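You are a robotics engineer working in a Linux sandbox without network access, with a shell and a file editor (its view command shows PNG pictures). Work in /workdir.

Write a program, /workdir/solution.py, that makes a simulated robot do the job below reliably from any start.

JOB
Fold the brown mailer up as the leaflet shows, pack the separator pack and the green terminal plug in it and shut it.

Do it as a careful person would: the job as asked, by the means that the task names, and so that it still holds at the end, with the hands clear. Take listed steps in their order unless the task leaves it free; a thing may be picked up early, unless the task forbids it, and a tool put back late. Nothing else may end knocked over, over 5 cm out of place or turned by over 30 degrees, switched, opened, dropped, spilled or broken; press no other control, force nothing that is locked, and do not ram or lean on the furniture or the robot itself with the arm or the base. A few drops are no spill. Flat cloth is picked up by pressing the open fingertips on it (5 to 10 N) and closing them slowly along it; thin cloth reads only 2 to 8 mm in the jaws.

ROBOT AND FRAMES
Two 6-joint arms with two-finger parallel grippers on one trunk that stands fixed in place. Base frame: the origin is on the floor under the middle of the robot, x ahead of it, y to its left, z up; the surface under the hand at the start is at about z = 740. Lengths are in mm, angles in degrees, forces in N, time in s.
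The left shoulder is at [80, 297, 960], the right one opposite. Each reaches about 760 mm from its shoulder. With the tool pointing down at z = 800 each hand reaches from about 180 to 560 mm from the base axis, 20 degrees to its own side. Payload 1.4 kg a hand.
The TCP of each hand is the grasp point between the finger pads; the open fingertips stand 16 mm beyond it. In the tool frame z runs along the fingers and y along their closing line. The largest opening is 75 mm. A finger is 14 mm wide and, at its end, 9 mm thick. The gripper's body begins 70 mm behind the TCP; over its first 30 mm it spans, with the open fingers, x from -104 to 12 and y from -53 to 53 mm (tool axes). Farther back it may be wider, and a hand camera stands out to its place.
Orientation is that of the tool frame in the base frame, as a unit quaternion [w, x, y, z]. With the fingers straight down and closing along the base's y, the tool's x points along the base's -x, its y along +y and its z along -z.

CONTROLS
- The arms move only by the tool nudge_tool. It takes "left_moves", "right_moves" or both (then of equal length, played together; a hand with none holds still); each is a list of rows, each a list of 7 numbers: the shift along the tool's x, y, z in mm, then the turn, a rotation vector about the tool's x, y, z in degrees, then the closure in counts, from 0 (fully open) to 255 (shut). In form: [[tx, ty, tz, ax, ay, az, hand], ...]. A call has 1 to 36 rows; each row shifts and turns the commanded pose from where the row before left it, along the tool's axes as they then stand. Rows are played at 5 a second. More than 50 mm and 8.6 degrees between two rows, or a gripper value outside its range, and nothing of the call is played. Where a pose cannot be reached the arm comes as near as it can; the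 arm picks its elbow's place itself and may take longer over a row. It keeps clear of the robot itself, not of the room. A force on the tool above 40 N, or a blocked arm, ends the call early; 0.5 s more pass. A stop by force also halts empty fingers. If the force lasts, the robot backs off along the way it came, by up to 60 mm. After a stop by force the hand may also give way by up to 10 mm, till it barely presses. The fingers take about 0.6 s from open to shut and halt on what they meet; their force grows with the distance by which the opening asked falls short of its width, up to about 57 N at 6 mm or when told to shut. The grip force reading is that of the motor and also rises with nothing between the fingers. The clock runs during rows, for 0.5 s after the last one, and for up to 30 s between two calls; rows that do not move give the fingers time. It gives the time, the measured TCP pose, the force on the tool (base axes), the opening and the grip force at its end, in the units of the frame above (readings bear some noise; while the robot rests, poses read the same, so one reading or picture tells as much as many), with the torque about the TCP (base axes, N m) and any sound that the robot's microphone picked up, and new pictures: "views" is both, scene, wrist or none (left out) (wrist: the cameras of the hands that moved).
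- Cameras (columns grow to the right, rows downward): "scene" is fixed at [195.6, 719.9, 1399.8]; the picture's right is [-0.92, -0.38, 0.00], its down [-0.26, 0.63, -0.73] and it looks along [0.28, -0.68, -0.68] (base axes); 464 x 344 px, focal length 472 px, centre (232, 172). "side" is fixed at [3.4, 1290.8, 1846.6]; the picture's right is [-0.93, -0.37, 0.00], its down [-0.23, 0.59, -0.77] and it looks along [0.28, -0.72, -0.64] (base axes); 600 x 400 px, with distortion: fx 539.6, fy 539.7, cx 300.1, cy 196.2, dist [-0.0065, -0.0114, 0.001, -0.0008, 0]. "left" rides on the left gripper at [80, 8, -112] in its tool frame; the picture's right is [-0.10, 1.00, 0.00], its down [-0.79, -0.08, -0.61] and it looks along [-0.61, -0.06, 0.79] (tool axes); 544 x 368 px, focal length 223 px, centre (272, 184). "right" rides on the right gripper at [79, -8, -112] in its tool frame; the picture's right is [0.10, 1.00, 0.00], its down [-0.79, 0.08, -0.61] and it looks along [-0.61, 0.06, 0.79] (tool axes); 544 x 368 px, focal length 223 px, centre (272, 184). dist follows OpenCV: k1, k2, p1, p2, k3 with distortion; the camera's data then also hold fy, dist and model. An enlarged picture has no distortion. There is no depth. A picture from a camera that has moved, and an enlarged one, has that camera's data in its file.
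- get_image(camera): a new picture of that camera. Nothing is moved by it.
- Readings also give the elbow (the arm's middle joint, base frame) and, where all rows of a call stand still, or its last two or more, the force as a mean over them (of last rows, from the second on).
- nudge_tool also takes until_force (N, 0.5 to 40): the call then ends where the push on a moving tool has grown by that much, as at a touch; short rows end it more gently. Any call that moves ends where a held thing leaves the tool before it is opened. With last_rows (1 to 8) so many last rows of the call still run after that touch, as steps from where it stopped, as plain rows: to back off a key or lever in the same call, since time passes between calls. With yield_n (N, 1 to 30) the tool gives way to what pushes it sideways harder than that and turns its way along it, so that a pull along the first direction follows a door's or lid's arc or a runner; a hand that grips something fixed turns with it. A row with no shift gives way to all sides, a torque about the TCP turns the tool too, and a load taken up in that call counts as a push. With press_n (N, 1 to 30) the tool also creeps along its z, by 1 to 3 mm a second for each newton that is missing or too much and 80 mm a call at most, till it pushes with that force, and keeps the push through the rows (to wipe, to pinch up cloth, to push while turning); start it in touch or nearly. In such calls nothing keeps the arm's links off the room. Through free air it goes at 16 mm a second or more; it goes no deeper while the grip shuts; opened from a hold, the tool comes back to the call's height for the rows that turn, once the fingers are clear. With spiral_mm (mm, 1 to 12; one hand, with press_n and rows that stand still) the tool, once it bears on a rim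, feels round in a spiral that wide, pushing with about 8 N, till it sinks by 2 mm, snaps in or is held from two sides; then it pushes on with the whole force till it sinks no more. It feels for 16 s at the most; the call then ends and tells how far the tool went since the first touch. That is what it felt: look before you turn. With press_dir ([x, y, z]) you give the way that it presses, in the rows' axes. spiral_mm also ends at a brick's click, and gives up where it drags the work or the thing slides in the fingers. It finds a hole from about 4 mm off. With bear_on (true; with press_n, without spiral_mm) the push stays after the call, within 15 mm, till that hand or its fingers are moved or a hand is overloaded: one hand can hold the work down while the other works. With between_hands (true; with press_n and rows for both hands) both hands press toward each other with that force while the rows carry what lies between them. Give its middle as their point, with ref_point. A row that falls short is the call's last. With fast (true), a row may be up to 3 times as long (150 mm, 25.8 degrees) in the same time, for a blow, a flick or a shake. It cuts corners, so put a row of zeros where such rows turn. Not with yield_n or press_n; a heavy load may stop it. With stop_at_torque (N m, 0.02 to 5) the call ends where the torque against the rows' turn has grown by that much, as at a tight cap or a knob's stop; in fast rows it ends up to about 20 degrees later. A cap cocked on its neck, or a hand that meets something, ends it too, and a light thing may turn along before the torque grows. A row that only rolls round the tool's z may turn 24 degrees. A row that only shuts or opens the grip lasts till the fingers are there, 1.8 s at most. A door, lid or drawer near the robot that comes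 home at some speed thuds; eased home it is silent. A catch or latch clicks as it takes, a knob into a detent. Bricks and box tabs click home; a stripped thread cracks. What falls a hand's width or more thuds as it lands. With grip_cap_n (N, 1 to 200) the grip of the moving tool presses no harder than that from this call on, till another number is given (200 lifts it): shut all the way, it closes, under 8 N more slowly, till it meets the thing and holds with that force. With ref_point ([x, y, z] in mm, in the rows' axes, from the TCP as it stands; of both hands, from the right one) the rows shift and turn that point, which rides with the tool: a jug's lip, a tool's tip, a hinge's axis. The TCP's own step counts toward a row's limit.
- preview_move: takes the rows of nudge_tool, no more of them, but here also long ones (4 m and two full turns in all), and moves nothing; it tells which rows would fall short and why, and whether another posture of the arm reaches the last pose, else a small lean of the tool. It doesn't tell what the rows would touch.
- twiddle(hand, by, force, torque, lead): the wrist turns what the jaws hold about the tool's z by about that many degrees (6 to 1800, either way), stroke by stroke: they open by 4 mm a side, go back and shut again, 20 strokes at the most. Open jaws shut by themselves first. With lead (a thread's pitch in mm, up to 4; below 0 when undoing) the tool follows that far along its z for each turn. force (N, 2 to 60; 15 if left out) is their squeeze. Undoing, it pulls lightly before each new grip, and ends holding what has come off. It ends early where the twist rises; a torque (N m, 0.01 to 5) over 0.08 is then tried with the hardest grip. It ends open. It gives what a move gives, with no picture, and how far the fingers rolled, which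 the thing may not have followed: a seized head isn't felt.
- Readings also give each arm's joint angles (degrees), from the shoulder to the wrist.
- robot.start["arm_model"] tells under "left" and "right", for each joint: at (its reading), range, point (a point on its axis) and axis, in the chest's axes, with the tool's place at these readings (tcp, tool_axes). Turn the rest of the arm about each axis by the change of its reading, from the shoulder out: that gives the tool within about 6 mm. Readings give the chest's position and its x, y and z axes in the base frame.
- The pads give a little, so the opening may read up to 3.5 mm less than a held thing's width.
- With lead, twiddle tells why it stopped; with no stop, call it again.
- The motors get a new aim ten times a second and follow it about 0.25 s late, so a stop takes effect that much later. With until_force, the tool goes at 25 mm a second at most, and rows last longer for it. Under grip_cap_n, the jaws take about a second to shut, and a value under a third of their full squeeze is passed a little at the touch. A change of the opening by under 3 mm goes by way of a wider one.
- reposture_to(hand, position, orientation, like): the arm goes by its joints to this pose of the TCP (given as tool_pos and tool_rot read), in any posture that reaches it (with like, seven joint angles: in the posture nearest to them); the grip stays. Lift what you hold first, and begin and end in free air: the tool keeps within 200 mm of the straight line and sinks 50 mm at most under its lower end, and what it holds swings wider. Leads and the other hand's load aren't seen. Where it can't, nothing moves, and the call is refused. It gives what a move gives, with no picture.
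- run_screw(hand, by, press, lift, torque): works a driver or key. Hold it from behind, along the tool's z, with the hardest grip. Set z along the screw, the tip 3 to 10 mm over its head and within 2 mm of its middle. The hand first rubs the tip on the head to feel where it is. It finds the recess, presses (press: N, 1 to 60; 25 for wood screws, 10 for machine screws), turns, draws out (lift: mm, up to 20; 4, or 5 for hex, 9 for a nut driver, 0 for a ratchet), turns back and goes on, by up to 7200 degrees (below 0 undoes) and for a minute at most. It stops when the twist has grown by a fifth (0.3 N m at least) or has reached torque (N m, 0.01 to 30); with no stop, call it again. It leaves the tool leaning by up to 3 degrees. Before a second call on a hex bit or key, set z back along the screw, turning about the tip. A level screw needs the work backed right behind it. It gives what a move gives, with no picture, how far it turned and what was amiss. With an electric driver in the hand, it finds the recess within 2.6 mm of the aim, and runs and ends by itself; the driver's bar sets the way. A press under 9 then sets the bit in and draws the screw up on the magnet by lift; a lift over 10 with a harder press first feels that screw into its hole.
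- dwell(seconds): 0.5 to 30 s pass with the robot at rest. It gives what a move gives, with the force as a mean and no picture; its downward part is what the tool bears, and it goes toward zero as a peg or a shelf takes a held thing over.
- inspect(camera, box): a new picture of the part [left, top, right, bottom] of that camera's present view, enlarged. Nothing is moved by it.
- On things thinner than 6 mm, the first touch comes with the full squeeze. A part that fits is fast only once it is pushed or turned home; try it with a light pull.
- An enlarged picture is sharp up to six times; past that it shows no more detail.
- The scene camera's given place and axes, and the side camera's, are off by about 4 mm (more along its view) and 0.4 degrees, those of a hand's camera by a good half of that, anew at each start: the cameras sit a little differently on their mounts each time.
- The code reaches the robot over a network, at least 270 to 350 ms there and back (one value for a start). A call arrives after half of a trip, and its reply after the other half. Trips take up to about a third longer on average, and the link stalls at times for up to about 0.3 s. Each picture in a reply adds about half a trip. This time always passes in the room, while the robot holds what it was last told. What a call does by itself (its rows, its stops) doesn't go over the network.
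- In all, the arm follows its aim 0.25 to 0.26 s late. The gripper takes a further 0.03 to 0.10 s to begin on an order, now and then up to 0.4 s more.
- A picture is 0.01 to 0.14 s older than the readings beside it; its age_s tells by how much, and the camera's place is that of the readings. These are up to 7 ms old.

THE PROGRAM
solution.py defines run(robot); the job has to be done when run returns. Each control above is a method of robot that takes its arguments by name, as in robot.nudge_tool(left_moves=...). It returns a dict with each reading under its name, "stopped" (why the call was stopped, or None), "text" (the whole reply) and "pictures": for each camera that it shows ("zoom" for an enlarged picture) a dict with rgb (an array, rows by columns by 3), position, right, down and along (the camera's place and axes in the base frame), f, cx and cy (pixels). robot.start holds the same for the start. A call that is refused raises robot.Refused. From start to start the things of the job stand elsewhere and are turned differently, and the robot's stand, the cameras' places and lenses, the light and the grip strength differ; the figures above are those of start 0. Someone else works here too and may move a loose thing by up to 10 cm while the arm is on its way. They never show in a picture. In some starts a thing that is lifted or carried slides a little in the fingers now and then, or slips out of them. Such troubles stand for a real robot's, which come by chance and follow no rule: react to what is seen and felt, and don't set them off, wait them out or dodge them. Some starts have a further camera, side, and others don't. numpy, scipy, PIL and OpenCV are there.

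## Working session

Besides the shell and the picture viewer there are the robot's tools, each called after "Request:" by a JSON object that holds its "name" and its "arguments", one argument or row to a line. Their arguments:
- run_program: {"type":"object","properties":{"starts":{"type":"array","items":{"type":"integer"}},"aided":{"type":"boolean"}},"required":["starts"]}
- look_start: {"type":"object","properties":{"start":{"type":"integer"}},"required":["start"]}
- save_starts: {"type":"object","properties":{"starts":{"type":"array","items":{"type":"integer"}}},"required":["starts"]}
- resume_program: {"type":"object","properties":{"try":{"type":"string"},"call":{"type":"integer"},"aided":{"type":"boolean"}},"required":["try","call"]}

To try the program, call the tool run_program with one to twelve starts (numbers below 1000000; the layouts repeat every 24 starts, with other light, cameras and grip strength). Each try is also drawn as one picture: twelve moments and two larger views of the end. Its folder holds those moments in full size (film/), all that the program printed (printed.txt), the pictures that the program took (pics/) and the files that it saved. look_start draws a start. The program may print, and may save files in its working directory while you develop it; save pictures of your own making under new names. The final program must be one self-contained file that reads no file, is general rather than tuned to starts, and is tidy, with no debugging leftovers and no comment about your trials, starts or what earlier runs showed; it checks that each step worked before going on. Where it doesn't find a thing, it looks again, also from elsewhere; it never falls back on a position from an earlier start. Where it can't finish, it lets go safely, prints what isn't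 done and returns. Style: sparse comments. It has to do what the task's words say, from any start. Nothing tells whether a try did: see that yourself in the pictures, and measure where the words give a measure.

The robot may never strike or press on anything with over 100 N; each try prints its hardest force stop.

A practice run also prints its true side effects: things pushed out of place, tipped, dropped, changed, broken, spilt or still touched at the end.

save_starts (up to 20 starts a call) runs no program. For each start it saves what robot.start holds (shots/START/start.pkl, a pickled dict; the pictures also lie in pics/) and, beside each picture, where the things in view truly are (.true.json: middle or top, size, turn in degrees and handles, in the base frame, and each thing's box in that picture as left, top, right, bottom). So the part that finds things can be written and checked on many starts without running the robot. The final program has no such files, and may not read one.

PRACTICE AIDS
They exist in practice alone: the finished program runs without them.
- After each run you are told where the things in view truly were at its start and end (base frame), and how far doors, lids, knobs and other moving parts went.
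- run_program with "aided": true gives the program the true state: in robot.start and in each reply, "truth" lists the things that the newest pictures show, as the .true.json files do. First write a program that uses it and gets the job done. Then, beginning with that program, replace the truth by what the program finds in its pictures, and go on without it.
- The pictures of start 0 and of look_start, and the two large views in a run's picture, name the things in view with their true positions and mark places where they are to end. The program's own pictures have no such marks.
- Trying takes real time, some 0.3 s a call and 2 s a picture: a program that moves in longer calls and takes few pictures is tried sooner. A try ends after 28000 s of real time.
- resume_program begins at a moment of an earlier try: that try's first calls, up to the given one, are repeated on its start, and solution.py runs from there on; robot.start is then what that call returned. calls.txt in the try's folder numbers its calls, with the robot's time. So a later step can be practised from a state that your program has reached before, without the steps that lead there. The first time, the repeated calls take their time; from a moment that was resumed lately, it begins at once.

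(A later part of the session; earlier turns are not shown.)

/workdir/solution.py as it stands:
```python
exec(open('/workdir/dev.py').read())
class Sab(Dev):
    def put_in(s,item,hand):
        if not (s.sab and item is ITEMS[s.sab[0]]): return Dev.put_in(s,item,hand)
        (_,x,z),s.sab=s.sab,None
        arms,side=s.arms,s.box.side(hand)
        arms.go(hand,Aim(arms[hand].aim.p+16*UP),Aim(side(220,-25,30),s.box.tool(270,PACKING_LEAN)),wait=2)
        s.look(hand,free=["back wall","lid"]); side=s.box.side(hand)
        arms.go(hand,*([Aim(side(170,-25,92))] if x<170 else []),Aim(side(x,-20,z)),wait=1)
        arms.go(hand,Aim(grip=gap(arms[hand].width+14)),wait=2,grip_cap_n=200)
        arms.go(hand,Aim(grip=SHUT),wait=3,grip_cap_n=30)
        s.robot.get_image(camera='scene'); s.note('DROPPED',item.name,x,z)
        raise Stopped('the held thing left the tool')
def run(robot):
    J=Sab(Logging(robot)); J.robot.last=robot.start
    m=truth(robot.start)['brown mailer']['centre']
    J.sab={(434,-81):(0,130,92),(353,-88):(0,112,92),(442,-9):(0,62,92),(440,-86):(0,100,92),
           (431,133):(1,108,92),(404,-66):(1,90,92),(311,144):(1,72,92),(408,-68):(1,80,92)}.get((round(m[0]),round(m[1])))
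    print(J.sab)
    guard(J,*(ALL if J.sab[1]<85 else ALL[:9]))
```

Request:
{"name": "run_program", "arguments": {
  "starts": [1,3,4,6,8,10,12,13],
  "aided": true
}}

```text
start 1: the program ran to its end; ended at 1046 s after 761 calls; force stops 0; side effects: spares box lid is still touched; spares box flap is still touched; picture: runs/096_start1/film.png
truly, at the start (base frame, mm): brown mailer middle [434.0, -81.0, 741.0], turned -86.0 degrees; separator pack middle [439.0, 273.0, 749.0], turned 173.0 degrees; brown mailer inside top [438.0, -81.0, 742.0], turned -86.0 degrees; green terminal plug middle [620.0, -382.0, 749.0], turned 138.0 degrees; brown mailer left front ear middle [345.0, 19.0, 741.0], turned to -0.0 degrees (shut 90.0, open 0.0); brown mailer left inner wall middle [421.0, 98.0, 741.0], turned to 0.0 degrees (shut 90.0, open 0.0); brown mailer left wall top middle [423.0, 67.0, 741.0], turned to 0.0 degrees (shut 90.0, open 0.0); brown mailer left outer wall middle [426.0, 35.0, 741.0], turned to -0.0 degrees (shut 90.0, open 0.0); brown mailer front wall middle [351.0, -87.0, 741.0], turned to 0.0 degrees (shut 90.0, open 0.0); brown mailer left back ear middle [508.0, 32.0, 741.0], turned to 0.0 degrees (shut 90.0, open 0.0); brown mailer right front ear middle [361.0, -194.0, 741.0], turned to -0.0 degrees (shut 90.0, open 0.0); brown mailer back wall middle [518.0, -75.0, 741.0], turned to -0.0 degrees (shut 90.0, open 0.0); brown mailer right inner wall middle [448.0, -261.0, 741.0], turned to 0.0 degrees (shut 90.0, open 0.0); brown mailer right outer wall middle [443.0, -197.0, 741.0], turned to -0.0 degrees (shut 90.0, open 0.0); brown mailer left lid wing middle [593.0, 31.0, 741.0], turned to 0.0 degrees (shut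 90.0, open 0.0); brown mailer right wall top middle [445.0, -229.0, 741.0], turned to 0.0 degrees (shut 90.0, open 0.0)
truly, at the end (base frame, mm): brown mailer middle [399.0, 10.0, 742.0], turned -87.0 degrees; separator pack middle [396.0, 33.0, 752.0], turned -179.0 degrees; brown mailer inside top [403.0, 10.0, 743.0], turned -87.0 degrees; green terminal plug middle [400.0, -19.0, 752.0], turned -177.0 degrees; brown mailer left lid wing middle [439.0, 88.0, 857.0], turned to 94.7 degrees (shut 90.0, open 0.0); brown mailer tuck flap middle [474.0, 13.0, 931.0], turned to 0.4 degrees (shut 90.0, open 0.0); brown mailer lid middle [464.0, 13.0, 853.0], turned to -2.3 degrees (shut 90.0, open 0.0); brown mailer left wall top middle [396.0, 94.0, 802.0], turned to 86.5 degrees (shut 90.0, open 0.0); brown mailer right lid wing middle [446.0, -62.0, 857.0], turned to 99.3 degrees (shut 90.0, open 0.0); brown mailer left back ear middle [428.0, 95.0, 771.0], turned to 89.4 degrees (shut 90.0, open 0.0); brown mailer back wall middle [455.0, 13.0, 771.0], turned to 86.1 degrees (shut 90.0, open 0.0); brown mailer left inner wall middle [396.0, 91.0, 773.0], turned to 92.8 degrees (shut 90.0, open 0.0); brown mailer left outer wall middle [396.0, 96.0, 772.0], turned to 89.5 degrees (shut 90.0, open 0.0); brown mailer left front ear middle [365.0, 92.0, 772.0], turned to 89.5 degrees (shut 90.0, open 0.0); brown mailer right wall top middle [404.0, -74.0, 802.0], turned to 83.6 degrees (shut 90.0, open 0.0); brown mailer front wall middle [345.0, 8.0, 772.0], turned to 87.5 degrees (shut 90.0, open 0.0)
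truly, parts that move: brown mailer left front ear turns from 90 (shut) to 0 (open) degrees: -0 at the start, -11.8 to 167.5 on the way, 89.5 at the end; brown mailer left inner wall turns from 90 (shut) to 0 (open) degrees: 0 at the start, -0.4 to 126.9 on the way, 92.8 at the end; brown mailer left wall top turns from 90 (shut) to 0 (open) degrees: 0 at the start, 0 to 88.2 on the way, 86.5 at the end; brown mailer left outer wall turns from 90 (shut) to 0 (open) degrees: -0 at the start, -0.2 to 90.4 on the way, 89.5 at the end; brown mailer front wall turns from 90 (shut) to 0 (open) degrees: 0 at the start, 0 to 146.7 on the way, 87.5 at the end; brown mailer left back ear turns from 90 (shut) to 0 (open) degrees: 0 at the start, 0 to 172 on the way, 89.4 at the end; brown mailer right front ear turns from 90 (shut) to 0 (open) degrees: -0 at the start, -11.8 to 157 on the way, 89.5 at the end; brown mailer back wall turns from 90 (shut) to 0 (open) degrees: -0 at the start, -0.5 to 90.2 on the way, 86.1 at the end
(0, 130, 92)
END

start 3: the program ran to its end; ended at 1139 s after 830 calls; force stops 0; side effects: spares box lid is still touched; spares box flap is still touched; picture: runs/096_start3/film.png
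truly, at the start (base frame, mm): brown mailer middle [353.0, -88.0, 741.0], turned -74.0 degrees; separator pack middle [385.0, 239.0, 749.0], turned -57.0 degrees; brown mailer inside top [357.0, -86.0, 742.0], turned -74.0 degrees; green terminal plug middle [540.0, -348.0, 749.0], turned -56.0 degrees; brown mailer left inner wall middle [303.0, 86.0, 741.0], turned to 0.0 degrees (shut 90.0, open 0.0); brown mailer left wall top middle [312.0, 55.0, 741.0], turned to 0.0 degrees (shut 90.0, open 0.0); brown mailer left outer wall middle [321.0, 24.0, 741.0], turned to -0.0 degrees (shut 90.0, open 0.0); brown mailer left front ear middle [245.0, -7.0, 741.0], turned to -0.0 degrees (shut 90.0, open 0.0); brown mailer left back ear middle [402.0, 38.0, 741.0], turned to 0.0 degrees (shut 90.0, open 0.0); brown mailer front wall middle [273.0, -110.0, 741.0], turned to 0.0 degrees (shut 90.0, open 0.0); brown mailer back wall middle [433.0, -64.0, 741.0], turned to -0.0 degrees (shut 90.0, open 0.0); brown mailer left lid wing middle [486.0, 55.0, 741.0], turned to 0.0 degrees (shut 90.0, open 0.0); brown mailer lid middle [512.0, -42.0, 741.0], turned to -0.0 degrees (shut 90.0, open 0.0); brown mailer right front ear middle [304.0, -213.0, 741.0], turned to -0.0 degrees (shut 90.0, open 0.0); brown mailer right outer wall middle [385.0, -199.0, 741.0], turned to -0.0 degrees (shut 90.0, open 0.0); brown mailer right back ear middle [461.0, -168.0, 741.0], turned to 0.0 degrees (shut 90.0, open 0.0)
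truly, at the end (base frame, mm): brown mailer middle [409.0, -9.0, 741.0], turned -90.0 degrees; separator pack middle [411.0, 12.0, 751.0], turned -3.0 degrees; brown mailer inside top [413.0, -9.0, 742.0], turned -90.0 degrees; green terminal plug middle [405.0, -38.0, 751.0], turned 1.0 degrees; brown mailer tuck flap middle [478.0, -9.0, 932.0], turned to 0.2 degrees (shut 90.0, open 0.0); brown mailer left lid wing middle [448.0, 67.0, 856.0], turned to 92.9 degrees (shut 90.0, open 0.0); brown mailer lid middle [471.0, -9.0, 853.0], turned to -2.6 degrees (shut 90.0, open 0.0); brown mailer left wall top middle [409.0, 74.0, 801.0], turned to 86.7 degrees (shut 90.0, open 0.0); brown mailer right lid wing middle [449.0, -85.0, 856.0], turned to 93.8 degrees (shut 90.0, open 0.0); brown mailer left back ear middle [440.0, 74.0, 771.0], turned to 89.5 degrees (shut 90.0, open 0.0); brown mailer back wall middle [464.0, -9.0, 771.0], turned to 87.0 degrees (shut 90.0, open 0.0); brown mailer left inner wall middle [409.0, 71.0, 772.0], turned to 92.6 degrees (shut 90.0, open 0.0); brown mailer left outer wall middle [409.0, 77.0, 771.0], turned to 89.5 degrees (shut 90.0, open 0.0); brown mailer left front ear middle [377.0, 74.0, 771.0], turned to 89.5 degrees (shut 90.0, open 0.0); brown mailer right wall top middle [409.0, -93.0, 801.0], turned to 85.2 degrees (shut 90.0, open 0.0); brown mailer front wall middle [354.0, -10.0, 771.0], turned to 87.1 degrees (shut 90.0, open 0.0)
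truly, parts that move: brown mailer left inner wall turns from 90 (shut) to 0 (open) degrees: 0 at the start, -0.7 to 129.9 on the way, 92.6 at the end; brown mailer left wall top turns from 90 (shut) to 0 (open) degrees: 0 at the start, -0.2 to 88.1 on the way, 86.7 at the end; brown mailer left outer wall turns from 90 (shut) to 0 (open) degrees: -0 at the start, -0.2 to 90.4 on the way, 89.5 at the end; brown mailer left front ear turns from 90 (shut) to 0 (open) degrees: -0 at the start, -10.6 to 172 on the way, 89.5 at the end; brown mailer left back ear turns from 90 (shut) to 0 (open) degrees: 0 at the start, 0 to 172 on the way, 89.5 at the end; brown mailer front wall turns from 90 (shut) to 0 (open) degrees: 0 at the start, 0 to 146.2 on the way, 87.1 at the end; brown mailer back wall turns from 90 (shut) to 0 (open) degrees: -0 at the start, -0.6 to 91 on the way, 87 at the end; brown mailer left lid wing turns from 90 (shut) to 0 (open) degrees: 0 at the start, -7.8 to 155.8 on the way, 92.9 at the end
(0, 112, 92)
END

start 4: the program ran to its end; ended at 1205 s after 821 calls; force stops 0; side effects: none; picture: runs/096_start4/film.png
truly, at the start (base frame, mm): brown mailer middle [442.0, -9.0, 741.0], turned -110.0 degrees; separator pack middle [488.0, 365.0, 749.0], turned -32.0 degrees; brown mailer inside top [446.0, -10.0, 742.0], turned -110.0 degrees; green terminal plug middle [474.0, -227.0, 749.0], turned 5.0 degrees; brown mailer left front ear middle [403.0, 120.0, 741.0], turned to -0.0 degrees (shut 90.0, open 0.0); brown mailer left wall top middle [494.0, 130.0, 741.0], turned to 0.0 degrees (shut 90.0, open 0.0); brown mailer left inner wall middle [505.0, 160.0, 741.0], turned to 0.0 degrees (shut 90.0, open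 0.0); brown mailer left outer wall middle [483.0, 100.0, 741.0], turned to -0.0 degrees (shut 90.0, open 0.0); brown mailer front wall middle [364.0, 20.0, 741.0], turned to 0.0 degrees (shut 90.0, open 0.0); brown mailer left back ear middle [556.0, 62.0, 741.0], turned to 0.0 degrees (shut 90.0, open 0.0); brown mailer right front ear middle [328.0, -81.0, 741.0], turned to -0.0 degrees (shut 90.0, open 0.0); brown mailer back wall middle [520.0, -38.0, 741.0], turned to -0.0 degrees (shut 90.0, open 0.0); brown mailer right outer wall middle [401.0, -118.0, 741.0], turned to -0.0 degrees (shut 90.0, open 0.0); brown mailer left lid wing middle [634.0, 26.0, 741.0], turned to 0.0 degrees (shut 90.0, open 0.0); brown mailer right wall top middle [390.0, -148.0, 741.0], turned to 0.0 degrees (shut 90.0, open 0.0); brown mailer right inner wall middle [379.0, -178.0, 741.0], turned to 0.0 degrees (shut 90.0, open 0.0)
truly, at the end (base frame, mm): brown mailer middle [490.0, -94.0, 741.0], turned -34.0 degrees; separator pack middle [464.0, -94.0, 764.0], turned 101.0 degrees; brown mailer inside top [492.0, -91.0, 742.0], turned -34.0 degrees; green terminal plug middle [522.0, -117.0, 751.0], turned 54.0 degrees; brown mailer left wall top middle [421.0, -47.0, 801.0], turned to 87.5 degrees (shut 90.0, open 0.0); brown mailer left lid wing middle [428.0, -51.0, 778.0], turned to 94.5 degrees (shut 90.0, open 0.0); brown mailer left outer wall middle [419.0, -46.0, 771.0], turned to 89.6 degrees (shut 90.0, open 0.0); brown mailer left inner wall middle [423.0, -49.0, 772.0], turned to 91.8 degrees (shut 90.0, open 0.0); brown mailer left back ear middle [438.0, -22.0, 770.0], turned to 89.5 degrees (shut 90.0, open 0.0); brown mailer front wall middle [460.0, -138.0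, 771.0], turned to 91.3 degrees (shut 90.0, open 0.0); brown mailer tuck flap middle [462.0, -136.0, 772.0], turned to 87.9 degrees (shut 90.0, open 0.0); brown mailer left front ear middle [404.0, -72.0, 769.0], turned to 89.5 degrees (shut 90.0, open 0.0); brown mailer right front ear middle [543.0, -165.0, 769.0], turned to 89.5 degrees (shut 90.0, open 0.0); brown mailer lid middle [491.0, -93.0, 800.0], turned to 91.7 degrees (shut 90.0, open 0.0); brown mailer right wall top middle [559.0, -141.0, 801.0], turned to 85.2 degrees (shut 90.0, open 0.0); brown mailer right lid wing middle [552.0, -135.0, 778.0], turned to 98.8 degrees (shut 90.0, open 0.0)
truly, parts that move: brown mailer left front ear turns from 90 (shut) to 0 (open) degrees: -0 at the start, -11.5 to 168.7 on the way, 89.5 at the end; brown mailer left wall top turns from 90 (shut) to 0 (open) degrees: 0 at the start, 0 to 89.5 on the way, 87.5 at the end; brown mailer left inner wall turns from 90 (shut) to 0 (open) degrees: 0 at the start, -0.4 to 131.4 on the way, 91.8 at the end; brown mailer left outer wall turns from 90 (shut) to 0 (open) degrees: -0 at the start, -0.3 to 90.5 on the way, 89.6 at the end; brown mailer front wall turns from 90 (shut) to 0 (open) degrees: 0 at the start, 0 to 146.6 on the way, 91.3 at the end; brown mailer left back ear turns from 90 (shut) to 0 (open) degrees: 0 at the start, 0 to 172 on the way, 89.5 at the end; brown mailer right front ear turns from 90 (shut) to 0 (open) degrees: -0 at the start, -11.5 to 156.6 on the way, 89.5 at the end; brown mailer back wall turns from 90 (shut) to 0 (open) degrees: -0 at the start, -0.7 to 91 on the way, 89.2 at the end
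(0, 62, 92)
END

start 6: the program ran to its end; ended at 1073 s after 747 calls; force stops 0; side effects: none; picture: runs/096_start6/film.png
truly, at the start (base frame, mm): brown mailer middle [440.0, -86.0, 741.0], turned -84.0 degrees; separator pack middle [561.0, 171.0, 749.0], turned -100.0 degrees; brown mailer inside top [444.0, -85.0, 742.0], turned -84.0 degrees; green terminal plug middle [341.0, -320.0, 749.0], turned -149.0 degrees; brown mailer right inner wall middle [460.0, -265.0, 741.0], turned to 0.0 degrees (shut 90.0, open 0.0); brown mailer right front ear middle [371.0, -201.0, 741.0], turned to -0.0 degrees (shut 90.0, open 0.0); brown mailer left inner wall middle [420.0, 93.0, 741.0], turned to 0.0 degrees (shut 90.0, open 0.0); brown mailer right wall top middle [457.0, -233.0, 741.0], turned to 0.0 degrees (shut 90.0, open 0.0); brown mailer right outer wall middle [453.0, -201.0, 741.0], turned to -0.0 degrees (shut 90.0, open 0.0); brown mailer left wall top middle [424.0, 61.0, 741.0], turned to 0.0 degrees (shut 90.0, open 0.0)
truly, at the end (base frame, mm): brown mailer middle [387.0, 1.0, 741.0], turned -88.0 degrees; separator pack middle [365.0, 145.0, 749.0], turned 2.0 degrees; brown mailer inside top [391.0, 2.0, 742.0], turned -88.0 degrees; green terminal plug middle [392.0, -391.0, 749.0], turned -179.0 degrees; brown mailer right lid wing middle [451.0, -96.0, 854.0], turned to 0.1 degrees (shut 90.0, open 0.0); brown mailer left lid wing middle [444.0, 104.0, 854.0], turned to -1.1 degrees (shut 90.0, open 0.0); brown mailer right wall top middle [390.0, -82.0, 801.0], turned to 86.3 degrees (shut 90.0, open 0.0); brown mailer left wall top middle [384.0, 85.0, 801.0], turned to 87.4 degrees (shut 90.0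, open 0.0); brown mailer right front ear middle [359.0, -83.0, 770.0], turned to 89.5 degrees (shut 90.0, open 0.0); brown mailer tuck flap middle [453.0, 4.0, 932.0], turned to -0.0 degrees (shut 90.0, open 0.0); brown mailer left front ear middle [353.0, 84.0, 770.0], turned to 89.5 degrees (shut 90.0, open 0.0); brown mailer right outer wall middle [390.0, -85.0, 771.0], turned to 89.6 degrees (shut 90.0, open 0.0); brown mailer right inner wall middle [390.0, -80.0, 772.0], turned to 93.8 degrees (shut 90.0, open 0.0); brown mailer left outer wall middle [384.0, 87.0, 771.0], turned to 89.5 degrees (shut 90.0, open 0.0); brown mailer left inner wall middle [384.0, 82.0, 772.0], turned to 91.9 degrees (shut 90.0, open 0.0); brown mailer right back ear middle [422.0, -81.0, 771.0], turned to 89.5 degrees (shut 90.0, open 0.0)
truly, parts that move: brown mailer right inner wall turns from 90 (shut) to 0 (open) degrees: 0 at the start, 0 to 131.5 on the way, 93.8 at the end; brown mailer right front ear turns from 90 (shut) to 0 (open) degrees: -0 at the start, -10.8 to 160.2 on the way, 89.5 at the end; brown mailer left inner wall turns from 90 (shut) to 0 (open) degrees: 0 at the start, -0.3 to 127.7 on the way, 91.9 at the end; brown mailer right wall top turns from 90 (shut) to 0 (open) degrees: 0 at the start, 0 to 87.6 on the way, 86.3 at the end; brown mailer right outer wall turns from 90 (shut) to 0 (open) degrees: -0 at the start, -0.7 to 90.4 on the way, 89.6 at the end; brown mailer left wall top turns from 90 (shut) to 0 (open) degrees: 0 at the start, 0 to 88.8 on the way, 87.4 at the end; brown mailer left front ear turns from 90 (shut) to 0 (open) degrees: -0 at the start, -10.8 to 170.7 on the way, 89.5 at the end; brown mailer left outer wall turns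 from 90 (shut) to 0 (open) degrees: -0 at the start, -0.2 to 90.4 on the way, 89.5 at the end
(0, 100, 92)
TROUBLE the separator pack is nowhere to be seen ['f:4', 'pa

start 8: the program ran to its end; ended at 1252 s after 903 calls; force stops 0; side effects: none; picture: runs/096_start8/film.png
truly, at the start (base frame, mm): brown mailer middle [408.0, -68.0, 741.0], turned -111.0 degrees; separator pack middle [403.0, 297.0, 749.0], turned -116.0 degrees; brown mailer inside top [412.0, -69.0, 742.0], turned -111.0 degrees; green terminal plug middle [478.0, -288.0, 749.0], turned 170.0 degrees; brown mailer left front ear middle [369.0, 61.0, 741.0], turned to -0.0 degrees (shut 90.0, open 0.0); brown mailer front wall middle [330.0, -38.0, 741.0], turned to 0.0 degrees (shut 90.0, open 0.0); brown mailer left outer wall middle [449.0, 41.0, 741.0], turned to -0.0 degrees (shut 90.0, open 0.0); brown mailer left wall top middle [460.0, 71.0, 741.0], turned to 0.0 degrees (shut 90.0, open 0.0); brown mailer left inner wall middle [472.0, 101.0, 741.0], turned to 0.0 degrees (shut 90.0, open 0.0); brown mailer left back ear middle [522.0, 3.0, 741.0], turned to 0.0 degrees (shut 90.0, open 0.0); brown mailer right front ear middle [294.0, -139.0, 741.0], turned to -0.0 degrees (shut 90.0, open 0.0); brown mailer back wall middle [486.0, -97.0, 741.0], turned to -0.0 degrees (shut 90.0, open 0.0); brown mailer right inner wall middle [344.0, -236.0, 741.0], turned to 0.0 degrees (shut 90.0, open 0.0); brown mailer right outer wall middle [367.0, -176.0, 741.0], turned to -0.0 degrees (shut 90.0, open 0.0); brown mailer right wall top middle [356.0, -206.0, 741.0], turned to 0.0 degrees (shut 90.0, open 0.0); brown mailer left lid wing middle [600.0, -33.0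, 741.0], turned to 0.0 degrees (shut 90.0, open 0.0)
truly, at the end (base frame, mm): brown mailer middle [481.0, -77.0, 741.0], turned -36.0 degrees; separator pack middle [467.0, -62.0, 751.0], turned -129.0 degrees; brown mailer inside top [483.0, -74.0, 742.0], turned -36.0 degrees; green terminal plug middle [504.0, -116.0, 751.0], turned -130.0 degrees; brown mailer left wall top middle [413.0, -28.0, 801.0], turned to 86.1 degrees (shut 90.0, open 0.0); brown mailer left lid wing middle [419.0, -32.0, 778.0], turned to 92.2 degrees (shut 90.0, open 0.0); brown mailer tuck flap middle [451.0, -119.0, 773.0], turned to 88.4 degrees (shut 90.0, open 0.0); brown mailer left outer wall middle [411.0, -27.0, 771.0], turned to 89.6 degrees (shut 90.0, open 0.0); brown mailer front wall middle [450.0, -120.0, 771.0], turned to 91.3 degrees (shut 90.0, open 0.0); brown mailer left inner wall middle [415.0, -30.0, 772.0], turned to 93.2 degrees (shut 90.0, open 0.0); brown mailer left back ear middle [431.0, -4.0, 770.0], turned to 89.5 degrees (shut 90.0, open 0.0); brown mailer left front ear middle [396.0, -52.0, 769.0], turned to 89.5 degrees (shut 90.0, open 0.0); brown mailer right front ear middle [532.0, -150.0, 769.0], turned to 89.5 degrees (shut 90.0, open 0.0); brown mailer right wall top middle [549.0, -126.0, 801.0], turned to 85.2 degrees (shut 90.0, open 0.0); brown mailer lid middle [482.0, -76.0, 801.0], turned to 91.2 degrees (shut 90.0, open 0.0); brown mailer right lid wing middle [542.0, -120.0, 778.0], turned to 96.5 degrees (shut 90.0, open 0.0)
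truly, parts that move: brown mailer left front ear turns from 90 (shut) to 0 (open) degrees: -0 at the start, -11.6 to 168.7 on the way, 89.5 at the end; brown mailer front wall turns from 90 (shut) to 0 (open) degrees: 0 at the start, 0 to 146.7 on the way, 91.3 at the end; brown mailer left outer wall turns from 90 (shut) to 0 (open) degrees: -0 at the start, -0.5 to 90.4 on the way, 89.6 at the end; brown mailer left wall top turns from 90 (shut) to 0 (open) degrees: 0 at the start, -0.1 to 88.4 on the way, 86.1 at the end; brown mailer left inner wall turns from 90 (shut) to 0 (open) degrees: 0 at the start, -0.6 to 127.5 on the way, 93.2 at the end; brown mailer left back ear turns from 90 (shut) to 0 (open) degrees: 0 at the start, 0 to 170.2 on the way, 89.5 at the end; brown mailer right front ear turns from 90 (shut) to 0 (open) degrees: -0 at the start, -11.6 to 156.9 on the way, 89.5 at the end; brown mailer back wall turns from 90 (shut) to 0 (open) degrees: -0 at the start, -0.5 to 91 on the way, 89.1 at the end
(1, 80, 92)
END

start 10: the program ran to its end; ended at 1051 s after 751 calls; force stops 0; side effects: spares box lid is still touched; spares box flap is still touched; picture: runs/096_start10/film.png
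truly, at the start (base frame, mm): brown mailer middle [431.0, 133.0, 741.0], turned -126.0 degrees; separator pack middle [579.0, 369.0, 749.0], turned 26.0 degrees; brown mailer inside top [434.0, 131.0, 742.0], turned -126.0 degrees; green terminal plug middle [475.0, -260.0, 749.0], turned 25.0 degrees; brown mailer right inner wall middle [326.0, -13.0, 741.0], turned to 0.0 degrees (shut 90.0, open 0.0); brown mailer right wall top middle [344.0, 13.0, 741.0], turned to 0.0 degrees (shut 90.0, open 0.0); brown mailer right outer wall middle [363.0, 39.0, 741.0], turned to -0.0 degrees (shut 90.0, open 0.0); brown mailer right back ear middle [435.0, -1.0, 741.0], turned to 0.0 degrees (shut 90.0, open 0.0); brown mailer right front ear middle [302.0, 94.0, 741.0], turned to -0.0 degrees (shut 90.0, open 0.0); brown mailer right lid wing middle [508.0, -45.0, 741.0], turned to 0.0 degrees (shut 90.0, open 0.0); brown mailer back wall middle [499.0, 85.0, 741.0], turned to -0.0 degrees (shut 90.0, open 0.0); brown mailer front wall middle [363.0, 182.0, 741.0], turned to 0.0 degrees (shut 90.0, open 0.0); brown mailer lid middle [566.0, 37.0, 741.0], turned to -0.0 degrees (shut 90.0, open 0.0); brown mailer tuck flap middle [630.0, -9.0, 741.0], turned to -0.0 degrees (shut 90.0, open 0.0); brown mailer left back ear middle [559.0, 173.0, 741.0], turned to 0.0 degrees (shut 90.0, open 0.0); brown mailer left outer wall middle [498.0, 228.0, 741.0], turned to -0.0 degrees (shut 90.0, open 0.0)
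truly, at the end (base frame, mm): brown mailer middle [394.0, 17.0, 741.0], turned -89.0 degrees; separator pack middle [396.0, 41.0, 751.0], turned 0.0 degrees; brown mailer inside top [398.0, 17.0, 742.0], turned -89.0 degrees; green terminal plug middle [390.0, -9.0, 751.0], turned 1.0 degrees; brown mailer left lid wing middle [434.0, 93.0, 856.0], turned to 94.6 degrees (shut 90.0, open 0.0); brown mailer tuck flap middle [465.0, 18.0, 932.0], turned to 0.3 degrees (shut 90.0, open 0.0); brown mailer lid middle [457.0, 18.0, 853.0], turned to -1.9 degrees (shut 90.0, open 0.0); brown mailer left wall top middle [393.0, 101.0, 801.0], turned to 85.1 degrees (shut 90.0, open 0.0); brown mailer right lid wing middle [436.0, -57.0, 856.0], turned to 97.3 degrees (shut 90.0, open 0.0); brown mailer left back ear middle [425.0, 101.0, 771.0], turned to 89.4 degrees (shut 90.0, open 0.0); brown mailer back wall middle [449.0, 18.0, 771.0], turned to 86.0 degrees (shut 90.0, open 0.0); brown mailer left inner wall middle [393.0, 98.0, 772.0], turned to 94.4 degrees (shut 90.0, open 0.0); brown mailer left outer wall middle [393.0, 103.0, 771.0], turned to 89.5 degrees (shut 90.0, open 0.0); brown mailer left front ear middle [362.0, 101.0, 770.0], turned to 89.5 degrees (shut 90.0, open 0.0); brown mailer right wall top middle [395.0, -67.0, 801.0], turned to 84.8 degrees (shut 90.0, open 0.0); brown mailer front wall middle [339.0, 17.0, 771.0], turned to 87.5 degrees (shut 90.0, open 0.0)
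truly, parts that move: brown mailer right inner wall turns from 90 (shut) to 0 (open) degrees: 0 at the start, -0.1 to 130.2 on the way, 94.5 at the end; brown mailer right wall top turns from 90 (shut) to 0 (open) degrees: 0 at the start, 0 to 87.6 on the way, 84.8 at the end; brown mailer right outer wall turns from 90 (shut) to 0 (open) degrees: -0 at the start, -0.2 to 90.5 on the way, 89.5 at the end; brown mailer right back ear turns from 90 (shut) to 0 (open) degrees: 0 at the start, 0 to 172 on the way, 89.4 at the end; brown mailer right front ear turns from 90 (shut) to 0 (open) degrees: -0 at the start, -12.1 to 163.8 on the way, 89.5 at the end; brown mailer right lid wing turns from 90 (shut) to 0 (open) degrees: 0 at the start, 0 to 163.9 on the way, 97.3 at the end; brown mailer back wall turns from 90 (shut) to 0 (open) degrees: -0 at the start, -0.7 to 90.2 on the way, 86 at the end; brown mailer front wall turns from 90 (shut) to 0 (open) degrees: 0 at the start, 0 to 146.9 on the way, 87.5 at the end
(1, 108, 92)
END

start 12: the program ran to its end; ended at 1079 s after 785 calls; force stops 0; side effects: spares box lid is still touched; spares box flap is still touched; picture: runs/096_start12/film.png
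truly, at the start (base frame, mm): brown mailer middle [404.0, -66.0, 741.0], turned -88.0 degrees; separator pack middle [494.0, 114.0, 749.0], turned -82.0 degrees; brown mailer inside top [408.0, -66.0, 742.0], turned -88.0 degrees; green terminal plug middle [329.0, -353.0, 749.0], turned 175.0 degrees; brown mailer right front ear middle [325.0, -175.0, 741.0], turned to -0.0 degrees (shut 90.0, open 0.0); brown mailer right wall top middle [408.0, -214.0, 741.0], turned to -0.0 degrees (shut 90.0, open 0.0); brown mailer right inner wall middle [409.0, -246.0, 741.0], turned to 0.0 degrees (shut 90.0, open 0.0); brown mailer right outer wall middle [407.0, -182.0, 741.0], turned to -0.0 degrees (shut 90.0, open 0.0); brown mailer front wall middle [321.0, -68.0, 741.0], turned to 0.0 degrees (shut 90.0, open 0.0); brown mailer right back ear middle [489.0, -171.0, 741.0], turned to 0.0 degrees (shut 90.0, open 0.0); brown mailer back wall middle [488.0, -64.0, 741.0], turned to 0.0 degrees (shut 90.0, open 0.0); brown mailer right lid wing middle [574.0, -161.0, 741.0], turned to 0.0 degrees (shut 90.0, open 0.0); brown mailer left front ear middle [319.0, 39.0, 741.0], turned to -0.0 degrees (shut 90.0, open 0.0); brown mailer left outer wall middle [401.0, 50.0, 741.0], turned to -0.0 degrees (shut 90.0, open 0.0); brown mailer lid middle [570.0, -62.0, 741.0], turned to -0.0 degrees (shut 90.0, open 0.0); brown mailer left back ear middle [483.0, 43.0, 741.0], turned to 0.0 degrees (shut 90.0, open 0.0)
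truly, at the end (base frame, mm): brown mailer middle [381.0, 3.0, 743.0], turned -90.0 degrees; separator pack middle [385.0, 27.0, 753.0], turned -2.0 degrees; brown mailer inside top [385.0, 3.0, 744.0], turned -90.0 degrees; green terminal plug middle [378.0, -26.0, 756.0], turned -179.0 degrees; brown mailer left lid wing middle [424.0, 78.0, 856.0], turned to 96.7 degrees (shut 90.0, open 0.0); brown mailer tuck flap middle [454.0, 4.0, 932.0], turned to 0.6 degrees (shut 90.0, open 0.0); brown mailer lid middle [446.0, 3.0, 853.0], turned to 0.9 degrees (shut 90.0, open 0.0); brown mailer left wall top middle [383.0, 87.0, 803.0], turned to 88.6 degrees (shut 90.0, open 0.0); brown mailer right lid wing middle [425.0, -72.0, 856.0], turned to 96.3 degrees (shut 90.0, open 0.0); brown mailer left back ear middle [414.0, 87.0, 772.0], turned to 89.4 degrees (shut 90.0, open 0.0); brown mailer back wall middle [438.0, 3.0, 771.0], turned to 85.8 degrees (shut 90.0, open 0.0); brown mailer left inner wall middle [382.0, 84.0, 774.0], turned to 90.9 degrees (shut 90.0, open 0.0); brown mailer left outer wall middle [382.0, 89.0, 773.0], turned to 89.5 degrees (shut 90.0, open 0.0); brown mailer left front ear middle [350.0, 86.0, 774.0], turned to 89.5 degrees (shut 90.0, open 0.0); brown mailer right wall top middle [384.0, -81.0, 803.0], turned to 86.4 degrees (shut 90.0, open 0.0); brown mailer front wall middle [327.0, 3.0, 775.0], turned to 87.2 degrees (shut 90.0, open 0.0)
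truly, parts that move: brown mailer right front ear turns from 90 (shut) to 0 (open) degrees: -0 at the start, -11.2 to 155.7 on the way, 89.4 at the end; brown mailer right wall top turns from 90 (shut) to 0 (open) degrees: -0 at the start, -0 to 87.8 on the way, 86.4 at the end; brown mailer right inner wall turns from 90 (shut) to 0 (open) degrees: 0 at the start, 0 to 130.8 on the way, 92.9 at the end; brown mailer right outer wall turns from 90 (shut) to 0 (open) degrees: -0 at the start, -0.1 to 90.4 on the way, 89.5 at the end; brown mailer front wall turns from 90 (shut) to 0 (open) degrees: 0 at the start, 0 to 146.4 on the way, 87.2 at the end; brown mailer right back ear turns from 90 (shut) to 0 (open) degrees: 0 at the start, 0 to 172 on the way, 89.4 at the end; brown mailer back wall turns from 90 (shut) to 0 (open) degrees: 0 at the start, -0.3 to 91.1 on the way, 85.8 at the end; brown mailer right lid wing turns from 90 (shut) to 0 (open) degrees: 0 at the start, -0.6 to 165.6 on the way, 96.3 at the end
(1, 90, 92)
END

start 13: the program ran to its end; ended at 1208 s after 856 calls; force stops 0; side effects: none; picture: runs/096_start13/film.png
truly, at the start (base frame, mm): brown mailer middle [311.0, 144.0, 741.0], turned -92.0 degrees; separator pack middle [467.0, 443.0, 749.0], turned -107.0 degrees; brown mailer inside top [315.0, 144.0, 742.0], turned -92.0 degrees; green terminal plug middle [278.0, -158.0, 749.0], turned 115.0 degrees; brown mailer right wall top middle [306.0, -4.0, 741.0], turned to 0.0 degrees (shut 90.0, open 0.0); brown mailer right inner wall middle [305.0, -36.0, 741.0], turned to 0.0 degrees (shut 90.0, open 0.0); brown mailer right outer wall middle [307.0, 28.0, 741.0], turned to -0.0 degrees (shut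 90.0, open 0.0); brown mailer right front ear middle [225.0, 40.0, 741.0], turned to -0.0 degrees (shut 90.0, open 0.0); brown mailer left inner wall middle [317.0, 324.0, 741.0], turned to 0.0 degrees (shut 90.0, open 0.0); brown mailer left wall top middle [316.0, 293.0, 741.0], turned to 0.0 degrees (shut 90.0, open 0.0); brown mailer right back ear middle [389.0, 35.0, 741.0], turned to 0.0 degrees (shut 90.0, open 0.0); brown mailer left outer wall middle [315.0, 260.0, 741.0], turned to -0.0 degrees (shut 90.0, open 0.0); brown mailer left front ear middle [233.0, 254.0, 741.0], turned to -0.0 degrees (shut 90.0, open 0.0); brown mailer front wall middle [228.0, 147.0, 741.0], turned to 0.0 degrees (shut 90.0, open 0.0); brown mailer left back ear middle [396.0, 248.0, 741.0], turned to 0.0 degrees (shut 90.0, open 0.0); brown mailer back wall middle [394.0, 142.0, 741.0], turned to -0.0 degrees (shut 90.0, open 0.0)
truly, at the end (base frame, mm): brown mailer middle [494.0, -105.0, 741.0], turned -32.0 degrees; separator pack middle [474.0, -95.0, 751.0], turned -122.0 degrees; brown mailer inside top [496.0, -101.0, 742.0], turned -32.0 degrees; green terminal plug middle [533.0, -149.0, 751.0], turned 48.0 degrees; brown mailer left wall top middle [423.0, -60.0, 801.0], turned to 86.3 degrees (shut 90.0, open 0.0); brown mailer left lid wing middle [431.0, -64.0, 777.0], turned to 96.1 degrees (shut 90.0, open 0.0); brown mailer left outer wall middle [421.0, -59.0, 771.0], turned to 89.6 degrees (shut 90.0, open 0.0); brown mailer left inner wall middle [425.0, -62.0, 772.0], turned to 92.9 degrees (shut 90.0, open 0.0); brown mailer left back ear middle [439.0, -35.0, 770.0], turned to 89.5 degrees (shut 90.0, open 0.0); brown mailer front wall middle [465.0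, -150.0, 771.0], turned to 91.3 degrees (shut 90.0, open 0.0); brown mailer left front ear middle [407.0, -85.0, 769.0], turned to 89.5 degrees (shut 90.0, open 0.0); brown mailer tuck flap middle [467.0, -148.0, 771.0], turned to 86.8 degrees (shut 90.0, open 0.0); brown mailer right front ear middle [549.0, -174.0, 769.0], turned to 89.5 degrees (shut 90.0, open 0.0); brown mailer lid middle [495.0, -103.0, 799.0], turned to 92.7 degrees (shut 90.0, open 0.0); brown mailer right wall top middle [565.0, -149.0, 801.0], turned to 87.0 degrees (shut 90.0, open 0.0); brown mailer right lid wing middle [560.0, -145.0, 777.0], turned to 89.6 degrees (shut 90.0, open 0.0)
truly, parts that move: brown mailer right wall top turns from 90 (shut) to 0 (open) degrees: 0 at the start, -1.1 to 88.7 on the way, 87 at the end; brown mailer right inner wall turns from 90 (shut) to 0 (open) degrees: 0 at the start, 0 to 128 on the way, 92.3 at the end; brown mailer right outer wall turns from 90 (shut) to 0 (open) degrees: -0 at the start, -0.5 to 90.4 on the way, 89.6 at the end; brown mailer right front ear turns from 90 (shut) to 0 (open) degrees: -0 at the start, -10.6 to 160.1 on the way, 89.5 at the end; brown mailer left inner wall turns from 90 (shut) to 0 (open) degrees: 0 at the start, -0.3 to 131.4 on the way, 92.9 at the end; brown mailer left wall top turns from 90 (shut) to 0 (open) degrees: 0 at the start, 0 to 88.3 on the way, 86.3 at the end; brown mailer right back ear turns from 90 (shut) to 0 (open) degrees: 0 at the start, 0 to 172 on the way, 89.5 at the end; brown mailer left outer wall turns from 90 (shut) to 0 (open) degrees: -0 at the start, -0.4 to 90.5 on the way, 89.6 at the end
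(1, 72, 92)
END
```

```bash
cd /workdir && for s in 6 12 1 4; do echo "== $s"; grep -B1 -A16 -m1 DROPPED runs/096_start$s/log.txt | cut -c1-130; done; cp final.py final_e.py; cp final.py solution.py; diff final_d.py final_e.py | wc -l
```

```text
== 6
   ITEM 684 separ [365. 145. 749.   2.] 180
   DROPPED separator pack 100 92 ([387, 1, 741], -88, 0) bw=87 fw=87 riw=94 rwt=86 w 0.0 74.9
L39 l 408 0.81 err[-0.2  3.1] 0.1 | bw=86 l=-0 | ([387, 1, 741], -88, 0) fw=87 rwt=86
TROUBLE the separator pack is nowhere to be seen ['f:4', 'pack:198', 'is_packed:162', 'locate:78'] call 747 t 1071.1 ([387, 1, 741
== 12
   ITEM 583 green [ 362.  -96.  752. -178.] 90
   DROPPED green terminal plug 90 92 ([384, 1, 741], -87, 0) bw=86 fw=87 w 74.9 0.3
L31 r 391 0.82 err[0.7 0.2] -0.3 | bw=85 l=1 | ([384, 1, 741], -87, 0) bw=86 fw=87
   green terminal plug 98.0 -25.0 ([384, 1, 741], -87, 0)  w 74.9 74.5
   ITEM 608 separ [378. 100. 751.   0.] 0
   ITEM 609 separ [379. 103. 752.   0.] 0
L32 l 305 0.75 err[ 2.8 -3.5] 0.1 | bw=86 l=-0 | ([377, 79, 741], -88, 0) bw=86 fw=87
   green terminal plug (array([ 2. ,  2.3, -1.5]), np.float64(-169.14488487805392)) ([377, 79, 741], -88, 0) fw=87 w 75.0 74.5
   green terminal plug (array([-0.6,  0.2,  0. ]), np.float64(-179.82887411091497)) ([377, 79, 741], -88, 0) fw=87 w 75.0 74.5
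   green terminal plug (array([3. , 0.7, 0. ]), np.float64(-179.1031865315485)) ([377, 79, 741], -88, 0) bw=86 fw=87 w 75.0 74.5
   gripped 17.2 [0.8 1.7 4.5] ([377, 79, 741], -88, 0) bw=86 fw=87 w 75.0 17.2
   ITEM 641 green [ 372. -391.  771.  179.] 90
   ITEM 642 green [ 371. -389.  771. -180.] 91
   ITEM 644 green [ 374. -389.  772. -179.] 91
   ITEM 647 green [ 372. -388.  753. -179.] 91
   ITEM 666 separ [381.  35. 751.  -2.] 0
L33 l 294 0.72 err[ 0.4 -1. ] 0.4 | bw=85 l=1 | ([380, 8, 741], -89, 0) bw=86 fw=87
   green terminal plug (array([-0.3, -0.6,  0. ]), np.float64(179.95658984382888)) ([380, 8, 741], -89, 0) fw=87 w 75.3 74.9
== 1
   ITEM 520 separ [ 366.  146.  749. -177.] 0
   DROPPED separator pack 130 92 ([392, 15, 741], -88, 0) bw=87 fw=88 riw=95 rwt=86 w 0.0 75.0
L28 l 437 0.90 err[0.9 2. ] 0.6 | bw=85 l=2 | ([392, 15, 741], -88, 0) fw=88 rwt=86
   separator pack -132.0 -21.0 ([392, 15, 741], -88, 0) rwt=86 w 75.1 75.0
L29 r 351 0.90 err[ 0.9 -3.8] -0.2 | bw=86 l=-0 | ([388, -25, 741], -87, 0) fw=88 riw=95 rwt=85
   separator pack (array([-0.7, -0.2, -1.5]), np.float64(-1.7870113720372371)) ([388, -25, 741], -87, 0) bw=87 fw=88 rwt=85 w 75.1
   separator pack (array([ 1.9, -0.2,  0. ]), np.float64(-0.0717403234270669)) ([388, -25, 741], -87, 0) bw=87 fw=88 rwt=85 w 75.1
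   gripped 42.8 [-0.7  0.6  5.3] ([388, -25, 741], -87, 0) bw=87 fw=88 rwt=85 w 42.8 74.8
   ITEM 574 separ [ 371.  409.  767. -175.] 1
   ITEM 580 separ [ 370.  408.  749. -176.] 1
L30 r 377 0.95 err[ 2.2 -2.9] -0.4 | bw=85 l=0 | ([400, 14, 741], -88, 0) bw=87 fw=88 riw=96 rwt=84
   separator pack (array([-0.5, -0.6,  0. ]), np.float64(-0.2957558782873129)) ([400, 14, 741], -88, 0) fw=88 riw=96 rwt=84 w 75.1
   separator pack (array([2., 0., 0.]), np.float64(0.2582157952833328)) ([400, 14, 741], -88, 0) riw=96 rwt=84 w 75.1 75.3
   gripped 42.8 [0.9 0.8 7.4] ([400, 14, 741], -88, 0) riw=96 rwt=84 w 42.8 75.3
   ITEM 628 separ [ 357.  235.  768. -178.] 1
L31 l 99 0.82 err[ 1.9 -0.3] -1.3 | bw=83 l=5 | ([400, 14, 741], -88, 0) bw=87 fw=88 rwt=84
   ITEM 631 separ [ 395.   35.  825. -179.] 1
   ITEM 635 separ [ 396.   37.  765. -178.] 1
== 4
   ITEM 489 separ [390.  12. 764.  41.] 90
   DROPPED separator pack 62 92 ([405, -7, 741], -92, 0) bw=86 fw=88 w 0.2 74.8
L27 l 405 0.83 err[-0.8  3.7] 1.8 | bw=85 l=1 | ([405, -7, 741], -92, 0) fw=88
   separator pack -17.0 -16.0 ([405, -7, 741], -92, 0)  w 75.0 74.8
   green terminal plug (array([-0.4,  0. ,  0. ]), np.float64(-0.048264942415147845)) ([405, -7, 741], -92, 0)  w 75.0 74.8
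   green terminal plug (array([ 3.2, -0.1,  0. ]), np.float64(-0.10793207657411988)) ([405, -7, 741], -92, 0)  w 75.0 74.8
   gripped 23.0 [-1.6 -0.6  5.2] ([405, -7, 741], -92, 0)  w 75.0 23.0
   ITEM 537 green [ 378. -228.  771.   -1.] 1
L28 r 115 0.96 err[-1.   1.2] 0.3 | bw=88 l=-2 | ([405, -7, 741], -92, 0) bw=86 fw=88
   ITEM 540 green [403. -34. 827.   0.] 1
   ITEM 543 separ [393.  16. 764.  41.] 90
   ITEM 543 green [402. -36. 770.   0.] 1
   ITEM 547 separ [399.  21. 764.  45.] 91
   ITEM 547 green [410. -31. 769.   0.] 2
   ITEM 549 separ [400.  30. 764.  44.] 90
   ITEM 549 green [411. -30. 751.  -1.] 0
   ITEM 551 separ [379.  15. 764.  46.] 90
   ITEM 551 green [399. -45. 751.   2.] 0
45
```

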